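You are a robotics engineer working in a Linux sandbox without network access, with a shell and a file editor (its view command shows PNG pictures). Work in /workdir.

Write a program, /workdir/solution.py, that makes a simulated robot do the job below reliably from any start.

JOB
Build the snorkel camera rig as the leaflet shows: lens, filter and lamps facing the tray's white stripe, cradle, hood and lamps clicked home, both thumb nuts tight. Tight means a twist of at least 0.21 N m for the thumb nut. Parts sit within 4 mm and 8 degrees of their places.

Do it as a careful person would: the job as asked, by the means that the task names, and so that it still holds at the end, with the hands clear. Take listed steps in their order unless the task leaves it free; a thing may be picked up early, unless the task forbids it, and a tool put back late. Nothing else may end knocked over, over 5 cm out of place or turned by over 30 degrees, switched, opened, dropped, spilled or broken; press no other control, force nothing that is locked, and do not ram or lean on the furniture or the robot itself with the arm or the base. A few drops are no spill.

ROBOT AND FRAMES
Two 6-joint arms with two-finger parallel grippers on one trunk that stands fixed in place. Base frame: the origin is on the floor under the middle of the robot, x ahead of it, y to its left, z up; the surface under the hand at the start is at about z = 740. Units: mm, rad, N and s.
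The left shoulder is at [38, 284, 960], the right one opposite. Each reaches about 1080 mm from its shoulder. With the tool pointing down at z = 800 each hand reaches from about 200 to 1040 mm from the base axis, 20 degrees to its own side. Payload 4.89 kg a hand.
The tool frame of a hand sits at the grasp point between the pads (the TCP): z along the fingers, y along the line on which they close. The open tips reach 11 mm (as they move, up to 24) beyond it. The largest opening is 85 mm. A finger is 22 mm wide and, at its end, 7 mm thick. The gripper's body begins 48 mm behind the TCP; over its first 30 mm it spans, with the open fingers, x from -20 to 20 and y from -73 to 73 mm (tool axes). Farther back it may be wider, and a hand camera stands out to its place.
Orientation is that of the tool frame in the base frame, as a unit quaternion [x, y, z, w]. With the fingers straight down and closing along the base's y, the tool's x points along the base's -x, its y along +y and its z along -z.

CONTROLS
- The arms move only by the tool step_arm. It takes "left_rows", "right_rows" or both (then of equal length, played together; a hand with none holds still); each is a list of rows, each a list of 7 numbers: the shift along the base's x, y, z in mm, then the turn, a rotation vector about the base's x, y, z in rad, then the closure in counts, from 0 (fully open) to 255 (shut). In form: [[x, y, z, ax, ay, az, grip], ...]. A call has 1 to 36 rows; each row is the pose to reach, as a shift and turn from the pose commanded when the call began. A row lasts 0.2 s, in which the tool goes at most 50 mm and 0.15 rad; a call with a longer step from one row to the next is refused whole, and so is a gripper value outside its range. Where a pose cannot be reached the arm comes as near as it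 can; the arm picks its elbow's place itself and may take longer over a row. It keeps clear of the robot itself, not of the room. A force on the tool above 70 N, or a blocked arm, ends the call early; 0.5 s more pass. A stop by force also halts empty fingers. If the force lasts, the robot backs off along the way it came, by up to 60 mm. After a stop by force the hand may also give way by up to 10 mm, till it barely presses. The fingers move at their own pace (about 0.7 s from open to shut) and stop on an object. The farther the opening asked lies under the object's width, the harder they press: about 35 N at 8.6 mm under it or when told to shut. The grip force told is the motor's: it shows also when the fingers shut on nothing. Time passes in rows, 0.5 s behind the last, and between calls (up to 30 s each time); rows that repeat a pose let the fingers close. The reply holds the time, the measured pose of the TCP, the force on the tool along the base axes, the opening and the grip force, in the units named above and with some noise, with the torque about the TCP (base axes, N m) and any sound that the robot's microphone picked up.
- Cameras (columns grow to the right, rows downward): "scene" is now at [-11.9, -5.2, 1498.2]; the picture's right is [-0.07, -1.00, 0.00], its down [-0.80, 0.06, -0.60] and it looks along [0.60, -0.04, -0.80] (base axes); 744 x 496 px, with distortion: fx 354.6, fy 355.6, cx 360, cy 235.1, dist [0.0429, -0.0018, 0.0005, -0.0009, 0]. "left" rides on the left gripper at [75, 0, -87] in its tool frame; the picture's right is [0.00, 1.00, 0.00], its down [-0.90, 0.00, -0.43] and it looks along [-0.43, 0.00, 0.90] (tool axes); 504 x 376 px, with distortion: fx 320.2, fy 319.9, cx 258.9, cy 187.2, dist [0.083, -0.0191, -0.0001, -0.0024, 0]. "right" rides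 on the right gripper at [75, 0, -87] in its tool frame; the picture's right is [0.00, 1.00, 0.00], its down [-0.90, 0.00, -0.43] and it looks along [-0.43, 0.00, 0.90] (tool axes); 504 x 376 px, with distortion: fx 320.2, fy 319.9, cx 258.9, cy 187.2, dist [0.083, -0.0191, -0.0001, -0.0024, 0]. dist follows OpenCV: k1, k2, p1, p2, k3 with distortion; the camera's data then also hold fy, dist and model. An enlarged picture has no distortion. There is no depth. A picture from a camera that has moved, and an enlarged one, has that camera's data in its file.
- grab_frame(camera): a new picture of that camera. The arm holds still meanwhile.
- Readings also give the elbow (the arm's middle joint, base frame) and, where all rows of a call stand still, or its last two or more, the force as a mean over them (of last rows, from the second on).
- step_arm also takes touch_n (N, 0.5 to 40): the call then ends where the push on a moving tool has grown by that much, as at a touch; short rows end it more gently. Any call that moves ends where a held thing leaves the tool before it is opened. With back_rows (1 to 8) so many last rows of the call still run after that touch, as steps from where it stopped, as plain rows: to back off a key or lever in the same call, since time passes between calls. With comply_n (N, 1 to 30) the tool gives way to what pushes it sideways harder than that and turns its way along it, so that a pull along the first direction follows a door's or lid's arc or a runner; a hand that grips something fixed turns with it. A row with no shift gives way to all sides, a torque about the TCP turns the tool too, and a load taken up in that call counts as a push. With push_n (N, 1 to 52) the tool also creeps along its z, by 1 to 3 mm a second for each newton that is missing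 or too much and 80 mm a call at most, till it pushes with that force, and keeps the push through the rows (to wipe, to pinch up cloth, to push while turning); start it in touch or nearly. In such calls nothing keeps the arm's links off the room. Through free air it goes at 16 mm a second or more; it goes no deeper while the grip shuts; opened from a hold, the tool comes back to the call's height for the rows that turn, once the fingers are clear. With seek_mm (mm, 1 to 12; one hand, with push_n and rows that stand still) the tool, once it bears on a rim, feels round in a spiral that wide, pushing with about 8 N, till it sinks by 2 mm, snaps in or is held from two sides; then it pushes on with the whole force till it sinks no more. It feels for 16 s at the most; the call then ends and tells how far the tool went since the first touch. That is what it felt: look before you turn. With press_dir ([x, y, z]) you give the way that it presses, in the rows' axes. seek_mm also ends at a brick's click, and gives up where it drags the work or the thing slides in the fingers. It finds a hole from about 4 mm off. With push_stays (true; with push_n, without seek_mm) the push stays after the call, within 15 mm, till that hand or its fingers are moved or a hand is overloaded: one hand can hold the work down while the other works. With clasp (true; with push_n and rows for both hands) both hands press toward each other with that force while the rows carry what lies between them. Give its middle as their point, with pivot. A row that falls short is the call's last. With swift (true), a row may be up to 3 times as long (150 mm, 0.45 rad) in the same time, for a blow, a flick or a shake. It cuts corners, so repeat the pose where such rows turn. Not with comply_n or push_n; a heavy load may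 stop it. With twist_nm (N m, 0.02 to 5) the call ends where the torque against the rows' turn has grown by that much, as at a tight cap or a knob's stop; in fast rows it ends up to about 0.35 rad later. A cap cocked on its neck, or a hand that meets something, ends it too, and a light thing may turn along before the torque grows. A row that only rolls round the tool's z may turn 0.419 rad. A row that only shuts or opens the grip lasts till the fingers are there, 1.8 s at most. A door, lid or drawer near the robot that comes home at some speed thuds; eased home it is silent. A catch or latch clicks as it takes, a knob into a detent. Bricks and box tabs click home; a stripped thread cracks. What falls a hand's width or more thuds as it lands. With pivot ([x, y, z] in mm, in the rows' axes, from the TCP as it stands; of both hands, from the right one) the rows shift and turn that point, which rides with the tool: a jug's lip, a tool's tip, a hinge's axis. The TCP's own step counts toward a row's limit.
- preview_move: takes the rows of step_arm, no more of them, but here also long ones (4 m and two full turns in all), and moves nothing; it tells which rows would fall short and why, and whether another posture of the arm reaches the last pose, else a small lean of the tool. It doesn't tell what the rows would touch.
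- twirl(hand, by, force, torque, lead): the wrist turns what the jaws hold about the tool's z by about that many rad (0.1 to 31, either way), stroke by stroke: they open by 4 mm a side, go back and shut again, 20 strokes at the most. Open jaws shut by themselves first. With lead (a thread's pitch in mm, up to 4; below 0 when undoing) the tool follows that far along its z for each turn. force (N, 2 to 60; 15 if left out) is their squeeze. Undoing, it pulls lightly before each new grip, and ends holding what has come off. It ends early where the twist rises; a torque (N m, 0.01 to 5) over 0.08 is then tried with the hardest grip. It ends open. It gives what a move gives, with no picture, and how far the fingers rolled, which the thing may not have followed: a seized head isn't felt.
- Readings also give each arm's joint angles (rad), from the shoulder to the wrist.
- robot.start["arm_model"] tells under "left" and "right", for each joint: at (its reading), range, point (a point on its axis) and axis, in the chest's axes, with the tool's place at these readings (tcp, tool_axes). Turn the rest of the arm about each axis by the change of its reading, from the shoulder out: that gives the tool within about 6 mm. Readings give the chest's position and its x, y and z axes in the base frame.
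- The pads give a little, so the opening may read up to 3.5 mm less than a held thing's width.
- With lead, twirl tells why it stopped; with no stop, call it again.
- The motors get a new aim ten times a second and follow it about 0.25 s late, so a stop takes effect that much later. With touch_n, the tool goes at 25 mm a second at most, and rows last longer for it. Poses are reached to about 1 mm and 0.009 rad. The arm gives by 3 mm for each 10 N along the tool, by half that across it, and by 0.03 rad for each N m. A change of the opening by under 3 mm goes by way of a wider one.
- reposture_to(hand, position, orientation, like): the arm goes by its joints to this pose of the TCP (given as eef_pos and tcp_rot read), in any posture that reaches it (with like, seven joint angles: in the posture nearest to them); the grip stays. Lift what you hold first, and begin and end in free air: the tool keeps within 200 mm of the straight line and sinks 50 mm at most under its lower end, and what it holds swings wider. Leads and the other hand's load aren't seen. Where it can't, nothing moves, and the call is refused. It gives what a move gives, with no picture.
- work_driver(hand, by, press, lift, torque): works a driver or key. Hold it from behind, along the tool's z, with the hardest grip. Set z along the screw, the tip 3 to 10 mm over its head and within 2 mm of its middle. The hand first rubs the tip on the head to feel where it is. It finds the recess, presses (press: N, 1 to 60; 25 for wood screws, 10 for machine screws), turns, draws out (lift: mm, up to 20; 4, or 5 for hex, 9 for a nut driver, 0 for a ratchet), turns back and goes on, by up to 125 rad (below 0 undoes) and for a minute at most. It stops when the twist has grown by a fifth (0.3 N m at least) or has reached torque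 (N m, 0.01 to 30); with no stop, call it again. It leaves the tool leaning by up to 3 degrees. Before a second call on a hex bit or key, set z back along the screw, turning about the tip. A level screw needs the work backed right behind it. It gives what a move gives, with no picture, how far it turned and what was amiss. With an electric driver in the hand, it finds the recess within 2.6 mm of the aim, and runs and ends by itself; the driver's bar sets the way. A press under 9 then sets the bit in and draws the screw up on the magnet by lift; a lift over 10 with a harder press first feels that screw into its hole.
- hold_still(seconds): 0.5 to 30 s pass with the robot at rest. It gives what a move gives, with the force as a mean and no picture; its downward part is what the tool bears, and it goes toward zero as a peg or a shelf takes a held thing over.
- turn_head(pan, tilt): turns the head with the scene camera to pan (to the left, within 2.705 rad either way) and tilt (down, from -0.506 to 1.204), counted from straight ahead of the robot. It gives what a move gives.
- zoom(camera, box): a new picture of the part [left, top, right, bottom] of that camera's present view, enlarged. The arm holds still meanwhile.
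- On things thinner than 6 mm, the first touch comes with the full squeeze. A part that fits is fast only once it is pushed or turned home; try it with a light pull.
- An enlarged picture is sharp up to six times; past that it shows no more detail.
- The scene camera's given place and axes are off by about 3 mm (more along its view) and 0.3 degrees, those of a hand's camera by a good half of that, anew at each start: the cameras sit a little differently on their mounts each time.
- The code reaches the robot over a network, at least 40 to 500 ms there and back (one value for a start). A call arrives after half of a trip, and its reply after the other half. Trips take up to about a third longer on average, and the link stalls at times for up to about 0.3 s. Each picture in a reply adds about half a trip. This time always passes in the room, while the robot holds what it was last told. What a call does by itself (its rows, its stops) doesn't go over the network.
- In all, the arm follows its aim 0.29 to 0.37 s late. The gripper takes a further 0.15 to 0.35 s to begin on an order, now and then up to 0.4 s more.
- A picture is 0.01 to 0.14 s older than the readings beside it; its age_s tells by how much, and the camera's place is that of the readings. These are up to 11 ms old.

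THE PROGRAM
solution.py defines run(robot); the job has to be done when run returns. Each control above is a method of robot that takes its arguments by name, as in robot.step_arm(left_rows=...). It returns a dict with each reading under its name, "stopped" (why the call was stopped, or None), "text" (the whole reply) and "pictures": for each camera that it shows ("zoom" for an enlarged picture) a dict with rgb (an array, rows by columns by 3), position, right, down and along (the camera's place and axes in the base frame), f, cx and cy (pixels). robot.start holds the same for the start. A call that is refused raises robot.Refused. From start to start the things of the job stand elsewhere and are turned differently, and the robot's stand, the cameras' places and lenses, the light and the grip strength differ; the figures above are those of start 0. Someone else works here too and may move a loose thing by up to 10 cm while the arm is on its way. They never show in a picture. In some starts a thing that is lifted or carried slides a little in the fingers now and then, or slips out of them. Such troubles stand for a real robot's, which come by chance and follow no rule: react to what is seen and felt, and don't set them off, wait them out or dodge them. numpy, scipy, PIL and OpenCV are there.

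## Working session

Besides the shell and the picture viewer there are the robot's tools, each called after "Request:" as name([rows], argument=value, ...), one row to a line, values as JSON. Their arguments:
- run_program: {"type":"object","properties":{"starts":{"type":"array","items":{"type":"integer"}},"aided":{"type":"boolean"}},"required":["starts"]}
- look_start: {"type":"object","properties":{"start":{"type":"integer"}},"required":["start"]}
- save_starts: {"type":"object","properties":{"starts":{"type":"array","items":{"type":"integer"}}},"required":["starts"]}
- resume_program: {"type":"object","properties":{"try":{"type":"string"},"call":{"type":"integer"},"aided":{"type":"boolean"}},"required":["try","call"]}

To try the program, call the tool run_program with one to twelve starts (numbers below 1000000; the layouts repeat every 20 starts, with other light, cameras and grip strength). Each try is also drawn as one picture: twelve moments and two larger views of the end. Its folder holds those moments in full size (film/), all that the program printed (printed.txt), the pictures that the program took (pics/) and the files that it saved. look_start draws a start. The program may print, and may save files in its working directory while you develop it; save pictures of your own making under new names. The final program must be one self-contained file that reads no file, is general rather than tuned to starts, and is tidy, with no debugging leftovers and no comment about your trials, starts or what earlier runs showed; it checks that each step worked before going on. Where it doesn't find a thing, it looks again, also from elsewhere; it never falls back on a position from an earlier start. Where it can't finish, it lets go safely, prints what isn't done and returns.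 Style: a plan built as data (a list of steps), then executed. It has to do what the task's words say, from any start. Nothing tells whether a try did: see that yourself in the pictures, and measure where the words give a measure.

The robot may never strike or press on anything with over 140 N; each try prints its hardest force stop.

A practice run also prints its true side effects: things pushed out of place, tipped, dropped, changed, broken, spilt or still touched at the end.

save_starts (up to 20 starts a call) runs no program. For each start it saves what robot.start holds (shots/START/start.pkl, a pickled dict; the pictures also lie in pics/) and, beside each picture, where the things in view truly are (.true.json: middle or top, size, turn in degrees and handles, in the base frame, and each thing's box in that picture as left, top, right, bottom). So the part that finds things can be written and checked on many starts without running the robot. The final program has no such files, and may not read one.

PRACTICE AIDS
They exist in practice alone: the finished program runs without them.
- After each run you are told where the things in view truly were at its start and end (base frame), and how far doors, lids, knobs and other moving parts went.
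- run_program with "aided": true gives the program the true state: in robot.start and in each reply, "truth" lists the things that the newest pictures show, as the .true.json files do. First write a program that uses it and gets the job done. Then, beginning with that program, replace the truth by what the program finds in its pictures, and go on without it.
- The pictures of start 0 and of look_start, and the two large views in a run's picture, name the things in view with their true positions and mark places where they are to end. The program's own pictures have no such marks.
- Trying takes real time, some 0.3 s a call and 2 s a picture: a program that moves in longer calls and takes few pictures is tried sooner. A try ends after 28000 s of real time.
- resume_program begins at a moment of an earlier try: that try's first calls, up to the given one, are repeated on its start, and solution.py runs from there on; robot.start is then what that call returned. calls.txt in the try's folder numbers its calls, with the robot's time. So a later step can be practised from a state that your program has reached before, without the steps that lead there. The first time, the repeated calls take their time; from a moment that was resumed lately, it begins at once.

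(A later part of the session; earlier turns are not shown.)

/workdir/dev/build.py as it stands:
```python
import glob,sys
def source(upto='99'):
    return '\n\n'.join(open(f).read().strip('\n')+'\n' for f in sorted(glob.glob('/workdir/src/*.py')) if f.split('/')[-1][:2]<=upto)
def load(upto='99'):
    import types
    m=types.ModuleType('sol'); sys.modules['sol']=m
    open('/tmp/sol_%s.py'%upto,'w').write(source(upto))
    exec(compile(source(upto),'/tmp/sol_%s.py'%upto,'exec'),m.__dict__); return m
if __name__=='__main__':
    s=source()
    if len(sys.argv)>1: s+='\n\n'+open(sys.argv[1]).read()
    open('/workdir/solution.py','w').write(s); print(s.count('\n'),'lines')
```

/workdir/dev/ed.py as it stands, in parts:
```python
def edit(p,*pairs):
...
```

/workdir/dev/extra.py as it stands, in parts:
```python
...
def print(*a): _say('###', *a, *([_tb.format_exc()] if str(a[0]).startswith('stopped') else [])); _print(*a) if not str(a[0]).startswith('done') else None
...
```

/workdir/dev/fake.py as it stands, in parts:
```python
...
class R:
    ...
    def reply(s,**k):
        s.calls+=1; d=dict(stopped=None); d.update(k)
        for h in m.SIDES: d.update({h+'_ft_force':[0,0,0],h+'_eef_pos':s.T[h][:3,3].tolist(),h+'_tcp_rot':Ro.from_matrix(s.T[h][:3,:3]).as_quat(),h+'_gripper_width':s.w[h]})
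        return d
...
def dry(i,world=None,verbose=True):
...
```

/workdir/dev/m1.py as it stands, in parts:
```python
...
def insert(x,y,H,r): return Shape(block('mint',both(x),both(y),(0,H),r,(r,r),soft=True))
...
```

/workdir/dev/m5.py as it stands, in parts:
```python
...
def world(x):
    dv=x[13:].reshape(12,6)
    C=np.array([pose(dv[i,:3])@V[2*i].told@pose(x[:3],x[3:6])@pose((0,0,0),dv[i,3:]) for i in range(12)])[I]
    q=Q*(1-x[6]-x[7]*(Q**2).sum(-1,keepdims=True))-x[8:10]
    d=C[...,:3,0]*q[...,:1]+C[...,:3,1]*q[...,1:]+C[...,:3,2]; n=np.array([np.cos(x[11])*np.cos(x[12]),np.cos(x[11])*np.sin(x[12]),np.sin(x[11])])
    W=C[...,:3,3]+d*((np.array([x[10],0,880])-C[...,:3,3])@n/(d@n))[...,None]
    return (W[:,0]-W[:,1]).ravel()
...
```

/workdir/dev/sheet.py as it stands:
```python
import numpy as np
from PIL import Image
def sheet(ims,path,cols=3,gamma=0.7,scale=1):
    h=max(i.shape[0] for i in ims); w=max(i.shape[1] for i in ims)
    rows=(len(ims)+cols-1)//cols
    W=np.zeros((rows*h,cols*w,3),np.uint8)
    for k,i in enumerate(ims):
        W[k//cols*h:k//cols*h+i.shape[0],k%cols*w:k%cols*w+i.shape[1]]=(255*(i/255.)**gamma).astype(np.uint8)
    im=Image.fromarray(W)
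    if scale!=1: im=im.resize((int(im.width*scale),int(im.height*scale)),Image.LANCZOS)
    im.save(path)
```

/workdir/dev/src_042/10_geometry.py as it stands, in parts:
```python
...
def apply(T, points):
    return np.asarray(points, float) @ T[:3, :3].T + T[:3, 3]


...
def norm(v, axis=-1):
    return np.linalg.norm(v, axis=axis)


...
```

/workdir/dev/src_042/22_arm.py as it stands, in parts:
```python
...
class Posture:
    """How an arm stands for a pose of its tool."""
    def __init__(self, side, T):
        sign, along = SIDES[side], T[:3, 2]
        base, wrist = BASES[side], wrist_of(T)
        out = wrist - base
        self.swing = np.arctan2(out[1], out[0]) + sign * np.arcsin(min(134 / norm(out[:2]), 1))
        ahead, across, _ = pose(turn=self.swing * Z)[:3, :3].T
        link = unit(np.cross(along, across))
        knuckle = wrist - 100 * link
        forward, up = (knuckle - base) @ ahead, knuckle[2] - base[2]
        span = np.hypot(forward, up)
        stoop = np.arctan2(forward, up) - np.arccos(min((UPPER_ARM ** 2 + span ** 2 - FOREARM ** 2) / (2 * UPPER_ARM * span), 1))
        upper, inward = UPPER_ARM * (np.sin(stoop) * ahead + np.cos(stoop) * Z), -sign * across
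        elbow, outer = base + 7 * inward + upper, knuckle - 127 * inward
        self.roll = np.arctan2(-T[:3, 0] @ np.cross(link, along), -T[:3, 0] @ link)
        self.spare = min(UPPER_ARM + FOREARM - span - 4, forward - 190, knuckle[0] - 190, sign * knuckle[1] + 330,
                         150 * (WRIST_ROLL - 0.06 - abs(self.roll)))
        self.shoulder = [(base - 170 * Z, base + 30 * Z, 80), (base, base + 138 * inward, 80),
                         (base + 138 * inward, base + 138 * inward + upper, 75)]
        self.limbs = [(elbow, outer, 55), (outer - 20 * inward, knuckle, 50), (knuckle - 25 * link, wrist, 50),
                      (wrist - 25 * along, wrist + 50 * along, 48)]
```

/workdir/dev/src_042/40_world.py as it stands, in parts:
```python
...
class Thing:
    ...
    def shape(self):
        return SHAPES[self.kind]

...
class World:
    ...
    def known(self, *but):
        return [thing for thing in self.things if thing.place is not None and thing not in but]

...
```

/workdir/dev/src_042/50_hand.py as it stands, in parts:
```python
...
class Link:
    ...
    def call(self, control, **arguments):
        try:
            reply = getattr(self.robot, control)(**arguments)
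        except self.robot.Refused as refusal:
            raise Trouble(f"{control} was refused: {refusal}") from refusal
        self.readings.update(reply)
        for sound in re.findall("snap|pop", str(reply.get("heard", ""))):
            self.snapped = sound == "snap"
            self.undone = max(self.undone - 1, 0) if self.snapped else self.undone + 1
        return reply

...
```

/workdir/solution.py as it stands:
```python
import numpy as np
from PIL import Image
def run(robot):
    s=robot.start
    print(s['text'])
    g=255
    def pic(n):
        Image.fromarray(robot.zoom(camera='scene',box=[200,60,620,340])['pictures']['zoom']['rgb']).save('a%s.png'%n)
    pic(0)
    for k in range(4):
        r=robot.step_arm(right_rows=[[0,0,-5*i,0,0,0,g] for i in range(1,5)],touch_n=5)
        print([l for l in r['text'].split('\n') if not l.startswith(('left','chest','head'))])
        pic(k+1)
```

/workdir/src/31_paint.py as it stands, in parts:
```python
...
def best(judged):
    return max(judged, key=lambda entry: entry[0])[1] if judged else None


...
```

```bash
cd /workdir && export OMP_NUM_THREADS=1 OPENBLAS_NUM_THREADS=1 && cat > dev/s2.py <<'E'
"""least gap of each limb's axis to any thing, in dry runs"""
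import sys; sys.path.insert(0,'/workdir/dev')
import fake,numpy as np
m=fake.m; best={}
old=fake.R.step_arm
def step(s,**k):
    r=old(s,**k); h='left' if 'left_rows' in k else 'right'; hand=[x for x in s.B.hands if x.side==h][0]
    for n,(a,b,_) in enumerate(m.Posture(h,s.T[h]).limbs):
        for t in s.B.world.known(hand.held):
            out=m.apply(t.place,t.shape.cloud)-a
            out-=(out@(b-a)/m.norm(b-a)**2).clip(0,1)[:,None]*(b-a)
            best[n]=min(best.get(n,(999,'')),(round(m.norm(out).min()),t.kind))
        best[n]=min(best.get(n,(999,'')),(round(min(a[2],b[2])-740),'table'))
    return r
fake.R.step_arm=step
for i in eval(sys.argv[1]):
    best.clear(); fake.dry(i,verbose=False); print('    ',list(best.values()),flush=True)
E
timeout 560 python dev/s2.py "range(20)"
```

```text
0  | sim 969 s, 314 calls, cpu 19 s
     [(121, 'tray'), (116, 'tray'), (130, 'leaflet'), (117, 'leaflet')]
1  | sim 978 s, 322 calls, cpu 17 s
     [(108, 'tray'), (105, 'tray'), (127, 'grip'), (121, 'nut')]
2 lam:r-15/4 RELAY | sim 989 s, 325 calls, cpu 25 s
     [(82, 'tray'), (81, 'tray'), (111, 'tray'), (119, 'leaflet')]
3  | sim 971 s, 310 calls, cpu 17 s
     [(97, 'tray'), (73, 'tray'), (81, 'tray'), (95, 'tray')]
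4  | sim 949 s, 314 calls, cpu 17 s
     [(114, 'tray'), (101, 'tray'), (91, 'tray'), (110, 'grip')]
5  | sim 919 s, 295 calls, cpu 15 s
     [(134, 'grip'), (130, 'grip'), (130, 'tray'), (124, 'grip')]
6  | sim 940 s, 312 calls, cpu 22 s
     [(138, 'tray'), (110, 'tray'), (108, 'tray'), (96, 'tray')]
7  | sim 963 s, 313 calls, cpu 21 s
     [(92, 'tray'), (67, 'tray'), (80, 'grip'), (94, 'tray')]
8  | sim 982 s, 323 calls, cpu 18 s
     [(123, 'tray'), (105, 'tray'), (119, 'tray'), (116, 'tray')]
9  | sim 951 s, 318 calls, cpu 18 s
     [(83, 'tray'), (71, 'tray'), (82, 'tray'), (82, 'tray')]
10  | sim 963 s, 307 calls, cpu 16 s
     [(118, 'tray'), (87, 'tray'), (82, 'tray'), (125, 'grip')]
11  | sim 941 s, 309 calls, cpu 15 s
     [(81, 'tray'), (76, 'filter'), (75, 'tray'), (113, 'tray')]
12  | sim 963 s, 312 calls, cpu 16 s
     [(76, 'tray'), (70, 'tray'), (81, 'tray'), (87, 'tray')]
13 lam:r-15/5 RELAY | sim 994 s, 331 calls, cpu 21 s
     [(124, 'grip'), (115, 'grip'), (107, 'tray'), (124, 'tray')]
14  | sim 971 s, 316 calls, cpu 21 s
     [(119, 'tray'), (105, 'tray'), (109, 'tray'), (127, 'tray')]
15  | sim 991 s, 319 calls, cpu 18 s
     [(100, 'filter'), (81, 'filter'), (76, 'hood'), (89, 'tray')]
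16  | sim 973 s, 323 calls, cpu 20 s
     [(135, 'tray'), (99, 'tray'), (98, 'tray'), (90, 'tray')]
17  | sim 961 s, 313 calls, cpu 14 s
     [(85, 'tray'), (80, 'tray'), (93, 'tray'), (87, 'tray')]
18  | sim 951 s, 304 calls, cpu 17 s
     [(134, 'hood'), (119, 'hood'), (131, 'tray'), (96, 'tray')]
19  | sim 965 s, 317 calls, cpu 16 s
     [(95, 'grip'), (93, 'grip'), (96, 'grip'), (127, 'tray')]
```

```bash
cd /workdir && export OMP_NUM_THREADS=1 OPENBLAS_NUM_THREADS=1 && python - <<'E'
import sys; sys.path.insert(0,'dev')
from ed import edit
edit('src/22_arm.py',("""        self.limbs = [(elbow, outer, 55), (outer - 20 * inward, knuckle, 50), (knuckle - 25 * link, wrist, 50),
""","""        # The wrist's sensor does not feel what the limbs touch, so their radii are ample.
        self.limbs = [(elbow, outer, 85), (outer - 20 * inward, knuckle, 70), (knuckle - 25 * link, wrist, 65),
"""))
edit('src/50_hand.py',("""        self.readings.update(reply)
""","""        self.readings.update(reply)
        for notice in re.findall(".* leant on .*", reply.get("text", "")):
            print(notice)
"""))
E
timeout 570 python dev/s2.py "range(20)"
```

```text
0  | sim 969 s, 314 calls, cpu 20 s
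     [(121, 'tray'), (116, 'tray'), (130, 'leaflet'), (117, 'leaflet')]
1  | sim 978 s, 322 calls, cpu 17 s
     [(108, 'tray'), (105, 'tray'), (127, 'grip'), (121, 'nut')]
2 lam:r-15/4 RELAY | sim 990 s, 325 calls, cpu 27 s
     [(101, 'tray'), (88, 'tray'), (111, 'tray'), (119, 'leaflet')]
3  | sim 971 s, 310 calls, cpu 20 s
     [(103, 'tray'), (91, 'tray'), (88, 'tray'), (95, 'tray')]
4  | sim 949 s, 314 calls, cpu 17 s
     [(114, 'tray'), (101, 'tray'), (91, 'tray'), (110, 'grip')]
5  | sim 919 s, 295 calls, cpu 15 s
     [(134, 'grip'), (130, 'grip'), (130, 'tray'), (124, 'grip')]
6  | sim 936 s, 309 calls, cpu 18 s
     [(138, 'tray'), (110, 'tray'), (108, 'tray'), (96, 'tray')]
7  | sim 963 s, 313 calls, cpu 18 s
     [(121, 'tray'), (93, 'grip'), (80, 'grip'), (119, 'tray')]
8  | sim 982 s, 323 calls, cpu 17 s
     [(123, 'tray'), (105, 'tray'), (119, 'tray'), (116, 'tray')]
9  | sim 950 s, 316 calls, cpu 19 s
     [(92, 'tray'), (75, 'tray'), (82, 'tray'), (82, 'tray')]
10  | sim 963 s, 307 calls, cpu 17 s
     [(118, 'tray'), (87, 'tray'), (82, 'tray'), (125, 'grip')]
11  | sim 941 s, 309 calls, cpu 16 s
     [(100, 'tray'), (87, 'tray'), (103, 'tray'), (113, 'tray')]
12  | sim 960 s, 310 calls, cpu 16 s
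     [(112, 'filter'), (87, 'grip'), (82, 'grip'), (116, 'tray')]
13 lam:r-15/5 RELAY | sim 994 s, 331 calls, cpu 22 s
     [(124, 'grip'), (115, 'grip'), (107, 'tray'), (124, 'tray')]
14  | sim 971 s, 316 calls, cpu 19 s
     [(119, 'tray'), (105, 'tray'), (109, 'tray'), (127, 'tray')]
15  | sim 996 s, 321 calls, cpu 16 s
     [(120, 'tray'), (126, 'hood'), (138, 'table'), (127, 'tray')]
16  | sim 973 s, 323 calls, cpu 18 s
     [(135, 'tray'), (99, 'tray'), (98, 'tray'), (90, 'tray')]
17  | sim 961 s, 313 calls, cpu 14 s
     [(111, 'tray'), (98, 'tray'), (93, 'tray'), (87, 'tray')]
18  | sim 951 s, 304 calls, cpu 16 s
     [(134, 'hood'), (119, 'hood'), (131, 'tray'), (96, 'tray')]
19  | sim 965 s, 317 calls, cpu 18 s
     [(95, 'grip'), (93, 'grip'), (96, 'grip'), (127, 'tray')]
```

```bash
cd /workdir && export OMP_NUM_THREADS=1 OPENBLAS_NUM_THREADS=1 && python dev/build.py && cp -r src dev/src_046 && cp solution.py dev/solution_046.py; python -m pyflakes solution.py 2>&1 | head; grep -n -i "truth\|open(\|pickle\|debug\|TODO\|trial\|start [0-9]\|layout\|earlier run" solution.py; sed -n 1,45p solution.py; awk 'length>130' solution.py | wc -l
```

```text
2193 lines
python3.13: No module named pyflakes
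import itertools
import re
from collections import Counter
from contextlib import suppress
from dataclasses import dataclass, field, replace
from functools import cached_property, lru_cache, partial

import cv2
import numpy as np
from scipy.spatial import ConvexHull, cKDTree
from scipy.spatial.transform import Rotation


class Trouble(Exception):
    """Something did not go as it should."""


class NoWay(Trouble):
    """A hand has no free way to its goal."""


class Stuck(Exception):
    """The job can't be carried on."""


# ----------------------------------------------------------------------------
# Poses (4 x 4 matrices; mm and rad)
# ----------------------------------------------------------------------------

X, Y, Z = np.eye(3)
CUBE_TURNS = Rotation.create_group("O")


def pose(shift=(0, 0, 0), turn=(0, 0, 0)):
    T = np.eye(4)
    T[:3, :3] = cv2.Rodrigues(np.array(turn, float))[0]
    T[:3, 3] = shift
    return T


def frame(origin, x, y, z):
    T = np.eye(4)
    T[:3] = np.column_stack([x, y, z, origin])
    return T

10
```

Request:
run_program(starts=[224,225,226,227,228,229,230,231,232,233,234,235])

```text
start 224: the program ran to its end; ended at 1292 s after 459 calls; force stops 0; side effects: none; picture: runs/046_start224/film.png
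truly, at the start (base frame, mm): camera tray middle [719.0, 60.0, 822.0], turned -90.0 degrees; snorkel camera middle [977.0, 338.0, 761.0], turned -91.0 degrees; anti-fog insert middle [903.0, 365.0, 766.0], turned -84.0 degrees; dive filter middle [865.0, 362.0, 775.0], turned -84.0 degrees; bridge bar middle [828.0, -22.0, 745.0], turned -85.0 degrees; trim weight middle [703.0, -147.0, 746.0], turned 121.0 degrees; hand grip middle [894.0, 77.0, 776.0], turned 91.0 degrees; foam float middle [616.0, -24.0, 754.0], turned 74.0 degrees; trim weight middle [806.0, -327.0, 746.0], turned 72.0 degrees; hand grip middle [569.0, -129.0, 776.0], turned -64.0 degrees; foam float middle [676.0, -282.0, 754.0], turned 138.0 degrees; housing cradle middle [758.0, 316.0, 752.0], turned -103.0 degrees; housing hood middle [655.0, 460.0, 771.0], turned -156.0 degrees; thumb nut middle [878.0, -372.0, 747.0], turned 106.0 degrees; dive lamp middle [652.0, -365.0, 761.0], turned 175.0 degrees; thumb nut middle [596.0, -214.0, 747.0], turned -154.0 degrees
truly, at the end (base frame, mm): camera tray middle [717.0, 60.0, 822.0], turned -89.0 degrees; snorkel camera middle [717.0, 66.0, 785.0], turned -90.0 degrees; anti-fog insert middle [718.0, 28.0, 784.0], turned -90.0 degrees; dive filter middle [690.0, 66.0, 799.0], turned -90.0 degrees; bridge bar middle [717.0, 60.0, 843.0], turned -90.0 degrees; trim weight middle [717.0, 178.0, 760.0], turned 15.0 degrees; hand grip middle [716.0, 178.0, 802.0], turned 170.0 degrees; foam float middle [717.0, 178.0, 862.0], turned 16.0 degrees; trim weight middle [718.0, -59.0, 760.0], turned 27.0 degrees; hand grip middle [718.0, -59.0, 802.0], turned -46.0 degrees; foam float middle [719.0, -58.0, 862.0], turned -178.0 degrees; housing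 cradle middle [717.0, 60.0, 766.0], turned -90.0 degrees; housing hood middle [714.0, 60.0, 795.0], turned -90.0 degrees; thumb nut middle [718.0, -58.0, 883.0], turned 97.0 degrees; dive lamp middle [716.0, -58.0, 917.0], turned -90.0 degrees; thumb nut middle [716.0, 178.0, 883.0], turned -150.0 degrees
done: cradle
done: camera
done: insert
done: hood
done: filter
weight: the weight is no longer in the left hand
done: weight
done: grip
done: bar
done: float
done: nut
done: lamp

start 225: the program ran to its end; ended at 1175 s after 447 calls; force stops 0; side effects: none; picture: runs/046_start225/film.png
truly, at the start (base frame, mm): camera tray middle [589.0, -29.0, 822.0], turned 165.0 degrees; snorkel camera middle [836.0, 155.0, 761.0], turned 130.0 degrees; anti-fog insert middle [742.0, 268.0, 766.0], turned -120.0 degrees; dive filter middle [709.0, 287.0, 775.0], turned -120.0 degrees; bridge bar middle [800.0, -98.0, 745.0], turned 93.0 degrees; trim weight middle [705.0, -547.0, 746.0], turned 7.0 degrees; hand grip middle [772.0, -499.0, 776.0], turned -30.0 degrees; foam float middle [892.0, -270.0, 754.0], turned -169.0 degrees; trim weight middle [910.0, -402.0, 746.0], turned 129.0 degrees; hand grip middle [657.0, -158.0, 776.0], turned -7.0 degrees; foam float middle [790.0, -314.0, 754.0], turned 119.0 degrees; housing cradle middle [552.0, 142.0, 752.0], turned 134.0 degrees; housing hood middle [598.0, 389.0, 771.0], turned -42.0 degrees; thumb nut middle [727.0, -211.0, 747.0], turned 70.0 degrees; dive lamp middle [571.0, -236.0, 761.0], turned 120.0 degrees; thumb nut middle [660.0, -290.0, 747.0], turned 93.0 degrees
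truly, at the end (base frame, mm): camera tray middle [588.0, -29.0, 822.0], turned 165.0 degrees; snorkel camera middle [594.0, -30.0, 785.0], turned 165.0 degrees; anti-fog insert middle [557.0, -22.0, 784.0], turned 165.0 degrees; dive filter middle [600.0, -5.0, 799.0], turned 165.0 degrees; bridge bar middle [588.0, -29.0, 843.0], turned -15.0 degrees; trim weight middle [702.0, -59.0, 760.0], turned 90.0 degrees; hand grip middle [702.0, -59.0, 802.0], turned -7.0 degrees; foam float middle [474.0, 2.0, 862.0], turned 117.0 degrees; trim weight middle [474.0, 2.0, 760.0], turned -173.0 degrees; hand grip middle [474.0, 2.0, 802.0], turned 70.0 degrees; foam float middle [701.0, -60.0, 862.0], turned 103.0 degrees; housing cradle middle [588.0, -29.0, 766.0], turned 165.0 degrees; housing hood middle [589.0, -25.0, 795.0], turned 165.0 degrees; thumb nut middle [474.0, 2.0, 883.0], turned 80.0 degrees; dive lamp middle [702.0, -58.0, 917.0], turned 165.0 degrees; thumb nut middle [702.0, -60.0, 883.0], turned 88.0 degrees
done: cradle
done: camera
done: insert
hood: the hood has moved
done: hood
done: filter
done: weight
done: grip
done: bar
done: float
done: nut
done: lamp

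start 226: the program ran to its end; ended at 1287 s after 428 calls; force stops 0; side effects: none; picture: runs/046_start226/film.png
truly, at the start (base frame, mm): camera tray middle [669.0, 10.0, 822.0], turned -90.0 degrees; snorkel camera middle [477.0, 14.0, 761.0], turned -169.0 degrees; anti-fog insert middle [753.0, 374.0, 766.0], turned -91.0 degrees; dive filter middle [714.0, 375.0, 775.0], turned -91.0 degrees; bridge bar middle [842.0, 91.0, 745.0], turned -91.0 degrees; trim weight middle [575.0, -75.0, 746.0], turned -116.0 degrees; hand grip middle [773.0, -27.0, 776.0], turned -81.0 degrees; foam float middle [446.0, -69.0, 754.0], turned 68.0 degrees; trim weight middle [736.0, -385.0, 746.0], turned 38.0 degrees; hand grip middle [732.0, -176.0, 776.0], turned -164.0 degrees; foam float middle [903.0, -306.0, 754.0], turned 22.0 degrees; housing cradle middle [451.0, 217.0, 752.0], turned -30.0 degrees; housing hood middle [926.0, 298.0, 771.0], turned -142.0 degrees; thumb nut middle [734.0, -242.0, 747.0], turned 147.0 degrees; dive lamp middle [942.0, -424.0, 761.0], turned -6.0 degrees; thumb nut middle [615.0, -312.0, 747.0], turned 38.0 degrees
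truly, at the end (base frame, mm): camera tray middle [669.0, 11.0, 822.0], turned -90.0 degrees; snorkel camera middle [669.0, 17.0, 785.0], turned -90.0 degrees; anti-fog insert middle [669.0, -22.0, 784.0], turned -90.0 degrees; dive filter middle [642.0, 17.0, 799.0], turned -90.0 degrees; bridge bar middle [669.0, 10.0, 843.0], turned -90.0 degrees; trim weight middle [669.0, 128.0, 760.0], turned -132.0 degrees; hand grip middle [668.0, -108.0, 802.0], turned -140.0 degrees; foam float middle [669.0, 129.0, 862.0], turned 23.0 degrees; trim weight middle [668.0, -107.0, 760.0], turned 53.0 degrees; hand grip middle [669.0, 128.0, 802.0], turned -176.0 degrees; foam float middle [668.0, -107.0, 862.0], turned 66.0 degrees; housing cradle middle [669.0, 11.0, 766.0], turned -90.0 degrees; housing hood middle [665.0, 11.0, 795.0], turned -90.0 degrees; thumb nut middle [668.0, -107.0, 883.0], turned 135.0 degrees; dive lamp middle [666.0, -107.0, 917.0], turned -90.0 degrees; thumb nut middle [669.0, 129.0, 883.0], turned 38.0 degrees
done: cradle
done: camera
done: insert
done: hood
done: filter
done: weight
done: grip
done: bar
done: float
done: nut
done: lamp

start 227: the program ran to its end; ended at 1306 s after 510 calls; force stops 0; side effects: none; picture: runs/046_start227/film.png
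truly, at the start (base frame, mm): camera tray middle [548.0, -54.0, 822.0], turned 9.0 degrees; snorkel camera middle [407.0, 172.0, 761.0], turned -158.0 degrees; anti-fog insert middle [709.0, 316.0, 766.0], turned -83.0 degrees; dive filter middle [671.0, 311.0, 775.0], turned -83.0 degrees; bridge bar middle [806.0, 30.0, 745.0], turned -99.0 degrees; trim weight middle [436.0, -195.0, 746.0], turned -158.0 degrees; hand grip middle [513.0, -239.0, 776.0], turned -16.0 degrees; foam float middle [597.0, -200.0, 754.0], turned -169.0 degrees; trim weight middle [749.0, -256.0, 746.0], turned -62.0 degrees; hand grip middle [874.0, -306.0, 776.0], turned -61.0 degrees; foam float middle [697.0, -375.0, 754.0], turned -101.0 degrees; housing cradle middle [597.0, 82.0, 752.0], turned -62.0 degrees; housing hood middle [560.0, 298.0, 771.0], turned -15.0 degrees; thumb nut middle [660.0, -202.0, 747.0], turned 170.0 degrees; dive lamp middle [777.0, -457.0, 761.0], turned 80.0 degrees; thumb nut middle [685.0, -257.0, 747.0], turned 141.0 degrees
truly, at the end (base frame, mm): camera tray middle [547.0, -54.0, 822.0], turned 9.0 degrees; snorkel camera middle [541.0, -54.0, 785.0], turned 9.0 degrees; anti-fog insert middle [580.0, -47.0, 784.0], turned 9.0 degrees; dive filter middle [544.0, -80.0, 799.0], turned 9.0 degrees; bridge bar middle [548.0, -54.0, 843.0], turned -171.0 degrees; trim weight middle [431.0, -72.0, 760.0], turned 153.0 degrees; hand grip middle [430.0, -72.0, 802.0], turned 8.0 degrees; foam float middle [430.0, -72.0, 862.0], turned -175.0 degrees; trim weight middle [664.0, -34.0, 760.0], turned -7.0 degrees; hand grip middle [663.0, -34.0, 802.0], turned -131.0 degrees; foam float middle [663.0, -35.0, 862.0], turned -75.0 degrees; housing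 cradle middle [547.0, -54.0, 766.0], turned 10.0 degrees; housing hood middle [548.0, -57.0, 795.0], turned 10.0 degrees; thumb nut middle [664.0, -34.0, 883.0], turned -145.0 degrees; dive lamp middle [664.0, -36.0, 917.0], turned 9.0 degrees; thumb nut middle [431.0, -73.0, 883.0], turned 141.0 degrees
done: cradle
done: camera
done: insert
done: hood
done: filter
done: weight
grip: the grip is no longer in the right hand
done: grip
done: bar
done: float
done: nut
lamp: the lamp has moved
done: lamp

start 228: the program ran to its end; ended at 1221 s after 506 calls; force stops 0; side effects: none; picture: runs/046_start228/film.png
truly, at the start (base frame, mm): camera tray middle [719.0, 60.0, 822.0], turned -90.0 degrees; snorkel camera middle [678.0, 288.0, 761.0], turned 102.0 degrees; anti-fog insert middle [718.0, 384.0, 766.0], turned -101.0 degrees; dive filter middle [681.0, 391.0, 775.0], turned -101.0 degrees; bridge bar middle [844.0, 124.0, 745.0], turned -90.0 degrees; trim weight middle [675.0, -140.0, 746.0], turned -103.0 degrees; hand grip middle [873.0, -332.0, 776.0], turned -179.0 degrees; foam float middle [816.0, -419.0, 754.0], turned 40.0 degrees; trim weight middle [616.0, -21.0, 746.0], turned -113.0 degrees; hand grip middle [762.0, -247.0, 776.0], turned 122.0 degrees; foam float middle [512.0, -18.0, 754.0], turned -174.0 degrees; housing cradle middle [552.0, 131.0, 752.0], turned -8.0 degrees; housing hood middle [740.0, 516.0, 771.0], turned 148.0 degrees; thumb nut middle [949.0, -218.0, 747.0], turned 43.0 degrees; dive lamp middle [834.0, -239.0, 761.0], turned 95.0 degrees; thumb nut middle [765.0, -154.0, 747.0], turned -32.0 degrees
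truly, at the end (base frame, mm): camera tray middle [718.0, 61.0, 822.0], turned -90.0 degrees; snorkel camera middle [719.0, 69.0, 785.0], turned -90.0 degrees; anti-fog insert middle [719.0, 29.0, 784.0], turned -91.0 degrees; dive filter middle [691.0, 67.0, 799.0], turned -90.0 degrees; bridge bar middle [719.0, 61.0, 843.0], turned 90.0 degrees; trim weight middle [719.0, 180.0, 760.0], turned -88.0 degrees; hand grip middle [718.0, -57.0, 802.0], turned -165.0 degrees; foam float middle [718.0, -56.0, 862.0], turned 145.0 degrees; trim weight middle [717.0, -56.0, 760.0], turned -129.0 degrees; hand grip middle [719.0, 179.0, 802.0], turned 131.0 degrees; foam float middle [719.0, 179.0, 862.0], turned 130.0 degrees; housing cradle middle [718.0, 61.0, 766.0], turned -91.0 degrees; housing hood middle [714.0, 62.0, 795.0], turned -90.0 degrees; thumb nut middle [719.0, 179.0, 883.0], turned 22.0 degrees; dive lamp middle [715.0, -57.0, 917.0], turned -90.0 degrees; thumb nut middle [717.0, -57.0, 883.0], turned -21.0 degrees
done: cradle
done: camera
done: insert
hood: the hood has moved
done: hood
done: filter
done: weight
grip: the grip is caught
done: grip
done: bar
done: float
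done: nut
done: lamp

start 229: the program ran to its end; ended at 1095 s after 439 calls; force stops 0; side effects: none; picture: runs/046_start229/film.png
truly, at the start (base frame, mm): camera tray middle [487.0, 13.0, 822.0], turned 68.0 degrees; snorkel camera middle [685.0, 259.0, 761.0], turned 112.0 degrees; anti-fog insert middle [772.0, 377.0, 766.0], turned -75.0 degrees; dive filter middle [735.0, 367.0, 775.0], turned -75.0 degrees; bridge bar middle [732.0, -16.0, 745.0], turned -89.0 degrees; trim weight middle [664.0, -54.0, 746.0], turned 107.0 degrees; hand grip middle [776.0, -208.0, 776.0], turned -162.0 degrees; foam float middle [646.0, 42.0, 754.0], turned -102.0 degrees; trim weight middle [541.0, -337.0, 746.0], turned 59.0 degrees; hand grip middle [726.0, -292.0, 776.0], turned -59.0 degrees; foam float middle [511.0, -208.0, 754.0], turned -14.0 degrees; housing cradle middle [644.0, 142.0, 752.0], turned 8.0 degrees; housing hood middle [428.0, 322.0, 771.0], turned 97.0 degrees; thumb nut middle [850.0, -352.0, 747.0], turned -72.0 degrees; dive lamp middle [640.0, -139.0, 761.0], turned 20.0 degrees; thumb nut middle [661.0, -454.0, 747.0], turned -75.0 degrees
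truly, at the end (base frame, mm): camera tray middle [486.0, 14.0, 822.0], turned 68.0 degrees; snorkel camera middle [483.0, 8.0, 785.0], turned 68.0 degrees; anti-fog insert middle [497.0, 44.0, 784.0], turned 69.0 degrees; dive filter middle [508.0, -2.0, 799.0], turned 68.0 degrees; bridge bar middle [486.0, 15.0, 843.0], turned -112.0 degrees; trim weight middle [530.0, 124.0, 760.0], turned 41.0 degrees; hand grip middle [442.0, -96.0, 802.0], turned -48.0 degrees; foam float middle [530.0, 123.0, 862.0], turned -64.0 degrees; trim weight middle [442.0, -95.0, 760.0], turned -171.0 degrees; hand grip middle [529.0, 123.0, 802.0], turned 41.0 degrees; foam float middle [442.0, -95.0, 862.0], turned 40.0 degrees; housing cradle middle [486.0, 14.0, 766.0], turned 68.0 degrees; housing hood middle [490.0, 12.0, 795.0], turned 68.0 degrees; thumb nut middle [530.0, 123.0, 883.0], turned -59.0 degrees; dive lamp middle [444.0, -97.0, 917.0], turned 68.0 degrees; thumb nut middle [442.0, -96.0, 883.0], turned -60.0 degrees
done: cradle
done: camera
done: insert
done: hood
done: filter
done: weight
done: grip
done: bar
done: float
done: nut
done: lamp

start 230: the program ran to its end; ended at 1279 s after 445 calls; force stops 0; side effects: none; picture: runs/046_start230/film.png
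truly, at the start (base frame, mm): camera tray middle [554.0, 37.0, 822.0], turned -4.0 degrees; snorkel camera middle [828.0, 375.0, 761.0], turned -92.0 degrees; anti-fog insert middle [717.0, 288.0, 766.0], turned -88.0 degrees; dive filter middle [679.0, 287.0, 775.0], turned -88.0 degrees; bridge bar middle [735.0, -177.0, 745.0], turned 83.0 degrees; trim weight middle [993.0, -242.0, 746.0], turned 43.0 degrees; hand grip middle [457.0, -377.0, 776.0], turned 32.0 degrees; foam float middle [590.0, -389.0, 754.0], turned 33.0 degrees; trim weight middle [497.0, -506.0, 746.0], turned -24.0 degrees; hand grip middle [613.0, -72.0, 776.0], turned 91.0 degrees; foam float middle [986.0, -330.0, 754.0], turned 98.0 degrees; housing cradle middle [534.0, 156.0, 752.0], turned -165.0 degrees; housing hood middle [522.0, 313.0, 771.0], turned 100.0 degrees; thumb nut middle [558.0, -113.0, 747.0], turned 81.0 degrees; dive lamp middle [774.0, -482.0, 761.0], turned 16.0 degrees; thumb nut middle [585.0, -172.0, 747.0], turned 119.0 degrees
truly, at the end (base frame, mm): camera tray middle [553.0, 37.0, 822.0], turned -4.0 degrees; snorkel camera middle [547.0, 38.0, 785.0], turned -4.0 degrees; anti-fog insert middle [586.0, 36.0, 784.0], turned -4.0 degrees; dive filter middle [544.0, 12.0, 799.0], turned -3.0 degrees; bridge bar middle [553.0, 38.0, 843.0], turned -4.0 degrees; trim weight middle [670.0, 29.0, 760.0], turned 71.0 degrees; hand grip middle [670.0, 29.0, 802.0], turned 71.0 degrees; foam float middle [436.0, 45.0, 862.0], turned 44.0 degrees; trim weight middle [435.0, 46.0, 760.0], turned -9.0 degrees; hand grip middle [435.0, 46.0, 802.0], turned 146.0 degrees; foam float middle [671.0, 29.0, 862.0], turned 93.0 degrees; housing cradle middle [553.0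, 37.0, 766.0], turned -4.0 degrees; housing hood middle [553.0, 34.0, 795.0], turned -4.0 degrees; thumb nut middle [671.0, 29.0, 883.0], turned 65.0 degrees; dive lamp middle [671.0, 27.0, 917.0], turned -4.0 degrees; thumb nut middle [435.0, 45.0, 883.0], turned 130.0 degrees
cradle: the cradle has moved
done: cradle
done: camera
done: insert
done: hood
done: filter
done: weight
done: grip
done: bar
done: float
done: nut
done: lamp

start 231: the program ran to its end; ended at 1408 s after 512 calls; force stops 0; side effects: none; picture: runs/046_start231/film.png
truly, at the start (base frame, mm): camera tray middle [579.0, -53.0, 822.0], turned -76.0 degrees; snorkel camera middle [735.0, 77.0, 761.0], turned 76.0 degrees; anti-fog insert middle [735.0, 239.0, 766.0], turned -65.0 degrees; dive filter middle [700.0, 223.0, 775.0], turned -65.0 degrees; bridge bar middle [823.0, -138.0, 745.0], turned 83.0 degrees; trim weight middle [567.0, -305.0, 746.0], turned -38.0 degrees; hand grip middle [904.0, -279.0, 776.0], turned -60.0 degrees; foam float middle [788.0, -366.0, 754.0], turned -70.0 degrees; trim weight middle [717.0, -192.0, 746.0], turned -47.0 degrees; hand grip middle [756.0, -7.0, 776.0], turned 177.0 degrees; foam float middle [545.0, -418.0, 754.0], turned 168.0 degrees; housing cradle middle [541.0, 380.0, 752.0], turned 117.0 degrees; housing hood middle [538.0, 172.0, 771.0], turned -103.0 degrees; thumb nut middle [684.0, -471.0, 747.0], turned -40.0 degrees; dive lamp middle [761.0, -506.0, 761.0], turned 42.0 degrees; thumb nut middle [691.0, -317.0, 747.0], turned -109.0 degrees
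truly, at the end (base frame, mm): camera tray middle [579.0, -53.0, 822.0], turned -76.0 degrees; snorkel camera middle [578.0, -47.0, 785.0], turned -76.0 degrees; anti-fog insert middle [588.0, -84.0, 784.0], turned -76.0 degrees; dive filter middle [552.0, -53.0, 799.0], turned -75.0 degrees; bridge bar middle [580.0, -53.0, 843.0], turned -76.0 degrees; trim weight middle [550.0, 61.0, 760.0], turned -52.0 degrees; hand grip middle [551.0, 61.0, 802.0], turned -36.0 degrees; foam float middle [608.0, -168.0, 862.0], turned -144.0 degrees; trim weight middle [608.0, -168.0, 760.0], turned -95.0 degrees; hand grip middle [607.0, -168.0, 802.0], turned -138.0 degrees; foam float middle [551.0, 61.0, 862.0], turned -76.0 degrees; housing cradle middle [579.0, -53.0, 766.0], turned -76.0 degrees; housing hood middle [575.0, -54.0, 795.0], turned -76.0 degrees; thumb nut middle [607.0, -168.0, 883.0], turned -19.0 degrees; dive lamp middle [605.0, -168.0, 917.0], turned -77.0 degrees; thumb nut middle [551.0, 61.0, 883.0], turned -107.0 degrees
cradle: the cradle is no longer in the left hand
cradle: the cradle is no longer in the left hand
done: cradle
done: camera
done: insert
done: hood
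done: filter
weight: the weight is no longer in the left hand
done: weight
done: grip
done: bar
done: float
done: nut
done: lamp

start 232: the program ran to its end; ended at 1381 s after 468 calls; force stops 0; side effects: none; picture: runs/046_start232/film.png
truly, at the start (base frame, mm): camera tray middle [505.0, -2.0, 822.0], turned 6.0 degrees; snorkel camera middle [695.0, -66.0, 761.0], turned 87.0 degrees; anti-fog insert middle [673.0, 133.0, 766.0], turned -90.0 degrees; dive filter middle [634.0, 133.0, 775.0], turned -90.0 degrees; bridge bar middle [753.0, 3.0, 745.0], turned 92.0 degrees; trim weight middle [464.0, -401.0, 746.0], turned -12.0 degrees; hand grip middle [476.0, -171.0, 776.0], turned 22.0 degrees; foam float middle [595.0, -185.0, 754.0], turned 4.0 degrees; trim weight middle [688.0, -148.0, 746.0], turned 23.0 degrees; hand grip middle [699.0, -567.0, 776.0], turned 122.0 degrees; foam float middle [730.0, -233.0, 754.0], turned 160.0 degrees; housing cradle middle [455.0, 141.0, 752.0], turned 67.0 degrees; housing hood middle [646.0, 326.0, 771.0], turned 118.0 degrees; thumb nut middle [388.0, -458.0, 747.0], turned 139.0 degrees; dive lamp middle [618.0, -400.0, 761.0], turned -174.0 degrees; thumb nut middle [696.0, -423.0, 747.0], turned 101.0 degrees
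truly, at the end (base frame, mm): camera tray middle [504.0, -2.0, 822.0], turned 6.0 degrees; snorkel camera middle [498.0, -2.0, 785.0], turned 6.0 degrees; anti-fog insert middle [536.0, 2.0, 784.0], turned 6.0 degrees; dive filter middle [501.0, -28.0, 799.0], turned 6.0 degrees; bridge bar middle [505.0, -2.0, 843.0], turned 6.0 degrees; trim weight middle [621.0, 10.0, 760.0], turned 23.0 degrees; hand grip middle [387.0, -14.0, 802.0], turned 40.0 degrees; foam float middle [387.0, -14.0, 862.0], turned -3.0 degrees; trim weight middle [386.0, -13.0, 760.0], turned 148.0 degrees; hand grip middle [622.0, 10.0, 802.0], turned -177.0 degrees; foam float middle [622.0, 10.0, 862.0], turned 165.0 degrees; housing cradle middle [504.0, -2.0, 766.0], turned 6.0 degrees; housing hood middle [504.0, -6.0, 795.0], turned 5.0 degrees; thumb nut middle [387.0, -14.0, 883.0], turned -175.0 degrees; dive lamp middle [387.0, -16.0, 917.0], turned 6.0 degrees; thumb nut middle [621.0, 10.0, 883.0], turned 114.0 degrees
done: cradle
done: camera
done: insert
hood: the hood has moved
done: hood
done: filter
done: weight
done: grip
done: bar
done: float
done: nut
done: lamp

start 233: the program ran to its end; ended at 1383 s after 546 calls; force stops 0; side effects: none; picture: runs/046_start233/film.png
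truly, at the start (base frame, mm): camera tray middle [669.0, 10.0, 822.0], turned -90.0 degrees; snorkel camera middle [449.0, 235.0, 761.0], turned 152.0 degrees; anti-fog insert middle [818.0, 282.0, 766.0], turned -101.0 degrees; dive filter middle [781.0, 289.0, 775.0], turned -101.0 degrees; bridge bar middle [819.0, 41.0, 745.0], turned 92.0 degrees; trim weight middle [440.0, -154.0, 746.0], turned 19.0 degrees; hand grip middle [649.0, -202.0, 776.0], turned 154.0 degrees; foam float middle [730.0, -204.0, 754.0], turned 142.0 degrees; trim weight middle [826.0, -238.0, 746.0], turned -35.0 degrees; hand grip middle [702.0, -393.0, 776.0], turned -141.0 degrees; foam float middle [529.0, -30.0, 754.0], turned -177.0 degrees; housing cradle middle [809.0, 407.0, 752.0], turned 170.0 degrees; housing hood middle [606.0, 242.0, 771.0], turned -151.0 degrees; thumb nut middle [816.0, -152.0, 747.0], turned 46.0 degrees; dive lamp middle [965.0, -327.0, 761.0], turned 68.0 degrees; thumb nut middle [529.0, -247.0, 747.0], turned 67.0 degrees
truly, at the end (base frame, mm): camera tray middle [669.0, 9.0, 822.0], turned -90.0 degrees; snorkel camera middle [668.0, 17.0, 785.0], turned -90.0 degrees; anti-fog insert middle [669.0, -23.0, 784.0], turned -90.0 degrees; dive filter middle [643.0, 17.0, 799.0], turned -90.0 degrees; bridge bar middle [669.0, 9.0, 843.0], turned 90.0 degrees; trim weight middle [669.0, 128.0, 760.0], turned 77.0 degrees; hand grip middle [669.0, -108.0, 802.0], turned 164.0 degrees; foam float middle [668.0, -109.0, 862.0], turned -127.0 degrees; trim weight middle [669.0, -109.0, 760.0], turned -34.0 degrees; hand grip middle [669.0, 127.0, 802.0], turned -91.0 degrees; foam float middle [670.0, 127.0, 862.0], turned 123.0 degrees;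 housing cradle middle [669.0, 9.0, 766.0], turned -90.0 degrees; housing hood middle [665.0, 9.0, 795.0], turned -90.0 degrees; thumb nut middle [669.0, -109.0, 883.0], turned 22.0 degrees; dive lamp middle [667.0, -109.0, 917.0], turned -91.0 degrees; thumb nut middle [669.0, 127.0, 883.0], turned 65.0 degrees
cradle: the cradle has moved
done: cradle
done: camera
done: insert
done: hood
done: filter
done: weight
done: grip
done: bar
done: float
done: nut
lamp: the lamp is no longer in the right hand
lamp: the right hand can't put the lamp there
done: lamp

start 234: the program ran to its end; ended at 1310 s after 463 calls; force stops 0; side effects: none; picture: runs/046_start234/film.png
truly, at the start (base frame, mm): camera tray middle [619.0, 60.0, 822.0], turned -90.0 degrees; snorkel camera middle [671.0, 280.0, 761.0], turned -87.0 degrees; anti-fog insert middle [698.0, 405.0, 766.0], turned -114.0 degrees; dive filter middle [663.0, 421.0, 775.0], turned -114.0 degrees; bridge bar middle [718.0, 69.0, 745.0], turned -98.0 degrees; trim weight middle [826.0, -198.0, 746.0], turned -48.0 degrees; hand grip middle [641.0, -435.0, 776.0], turned 151.0 degrees; foam float middle [457.0, -107.0, 754.0], turned 78.0 degrees; trim weight middle [356.0, -131.0, 746.0], turned 179.0 degrees; hand grip middle [711.0, -126.0, 776.0], turned -1.0 degrees; foam float middle [697.0, -284.0, 754.0], turned 91.0 degrees; housing cradle middle [497.0, 263.0, 752.0], turned 3.0 degrees; housing hood middle [358.0, 298.0, 771.0], turned 115.0 degrees; thumb nut middle [702.0, -199.0, 747.0], turned -52.0 degrees; dive lamp middle [777.0, -331.0, 761.0], turned -87.0 degrees; thumb nut middle [834.0, -293.0, 747.0], turned -100.0 degrees
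truly, at the end (base frame, mm): camera tray middle [619.0, 61.0, 822.0], turned -89.0 degrees; snorkel camera middle [618.0, 67.0, 785.0], turned -90.0 degrees; anti-fog insert middle [620.0, 28.0, 784.0], turned -90.0 degrees; dive filter middle [593.0, 67.0, 799.0], turned -91.0 degrees; bridge bar middle [619.0, 62.0, 843.0], turned -89.0 degrees; trim weight middle [621.0, -57.0, 760.0], turned -32.0 degrees; hand grip middle [618.0, 179.0, 802.0], turned -150.0 degrees; foam float middle [618.0, 179.0, 862.0], turned 32.0 degrees; trim weight middle [618.0, 178.0, 760.0], turned -91.0 degrees; hand grip middle [621.0, -58.0, 802.0], turned -30.0 degrees; foam float middle [620.0, -57.0, 862.0], turned 177.0 degrees; housing cradle middle [619.0, 61.0, 766.0], turned -90.0 degrees; housing hood middle [615.0, 61.0, 795.0], turned -90.0 degrees; thumb nut middle [618.0, 179.0, 883.0], turned -49.0 degrees; dive lamp middle [618.0, -57.0, 917.0], turned -89.0 degrees; thumb nut middle [620.0, -57.0, 883.0], turned -145.0 degrees
done: cradle
camera: the camera has moved
done: camera
done: insert
done: hood
done: filter
done: weight
done: grip
done: bar
done: float
done: nut
done: lamp

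start 235: the program ran to its end; ended at 1214 s after 442 calls; force stops 0; side effects: none; picture: runs/046_start235/film.png
truly, at the start (base frame, mm): camera tray middle [430.0, 2.0, 822.0], turned 159.0 degrees; snorkel camera middle [545.0, 469.0, 761.0], turned -67.0 degrees; anti-fog insert middle [760.0, 420.0, 766.0], turned -52.0 degrees; dive filter middle [730.0, 396.0, 775.0], turned -52.0 degrees; bridge bar middle [669.0, 109.0, 745.0], turned 111.0 degrees; trim weight middle [477.0, -245.0, 746.0], turned 102.0 degrees; hand grip middle [617.0, -87.0, 776.0], turned -74.0 degrees; foam float middle [692.0, -105.0, 754.0], turned 26.0 degrees; trim weight middle [652.0, -288.0, 746.0], turned -25.0 degrees; hand grip middle [692.0, -186.0, 776.0], turned 133.0 degrees; foam float middle [648.0, -430.0, 754.0], turned -97.0 degrees; housing cradle middle [426.0, 267.0, 752.0], turned -62.0 degrees; housing hood middle [424.0, 498.0, 771.0], turned 173.0 degrees; thumb nut middle [513.0, -343.0, 747.0], turned -67.0 degrees; dive lamp middle [777.0, -206.0, 761.0], turned -25.0 degrees; thumb nut middle [798.0, -315.0, 747.0], turned -120.0 degrees
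truly, at the end (base frame, mm): camera tray middle [429.0, 1.0, 822.0], turned 159.0 degrees; snorkel camera middle [436.0, 0.0, 785.0], turned 159.0 degrees; anti-fog insert middle [398.0, 13.0, 784.0], turned 159.0 degrees; dive filter middle [444.0, 24.0, 799.0], turned 159.0 degrees; bridge bar middle [429.0, 2.0, 843.0], turned 159.0 degrees; trim weight middle [319.0, 43.0, 760.0], turned -19.0 degrees; hand grip middle [318.0, 43.0, 802.0], turned -5.0 degrees; foam float middle [539.0, -40.0, 862.0], turned -8.0 degrees; trim weight middle [539.0, -40.0, 760.0], turned 45.0 degrees; hand grip middle [539.0, -40.0, 802.0], turned 139.0 degrees; foam float middle [318.0, 43.0, 862.0], turned -102.0 degrees; housing cradle middle [429.0, 1.0, 766.0], turned 159.0 degrees; housing hood middle [430.0, 5.0, 795.0], turned 159.0 degrees; thumb nut middle [539.0, -40.0, 883.0], turned -66.0 degrees; dive lamp middle [319.0, 45.0, 917.0], turned 159.0 degrees; thumb nut middle [319.0, 43.0, 883.0], turned -103.0 degrees
done: cradle
done: camera
done: insert
done: hood
done: filter
done: weight
done: grip
done: bar
done: float
done: nut
done: lamp
```

```bash
cd /workdir && export OMP_NUM_THREADS=1 OPENBLAS_NUM_THREADS=1; cat dev/last.py; python dev/last.py 046; grep -l "leant\|popped\|stopped" runs/046_*/printed.txt; for d in runs/046_*; do echo $d $(grep -c twirl $d/calls.txt); done; cmp solution.py runs/046_start224/solution.py && echo same
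```

```text
"""sheet of the last picture of each try: last.py 035"""
import sys,glob,numpy as np,cv2; sys.path.insert(0,'dev')
import sheet
from PIL import Image
ims=[]
for d in sorted(glob.glob('runs/%s*'%sys.argv[1])):
    f=sorted(glob.glob(d+'/pics/*_zoom.png'),key=lambda f:int(f.split('/')[-1].split('_')[0]))[-1]
    im=np.array(Image.open(f).convert('RGB').resize((480,360),Image.LANCZOS)); cv2.putText(im,d.split('start')[1],(5,22),0,.7,(255,255,255),2); ims.append(im)
sheet.sheet(ims,'pics/last.png',4,.75)
runs/046_start224 6
runs/046_start225 6
runs/046_start226 6
runs/046_start227 6
runs/046_start228 6
runs/046_start229 6
runs/046_start230 7
runs/046_start231 6
runs/046_start232 7
runs/046_start233 6
runs/046_start234 6
runs/046_start235 6
same
```

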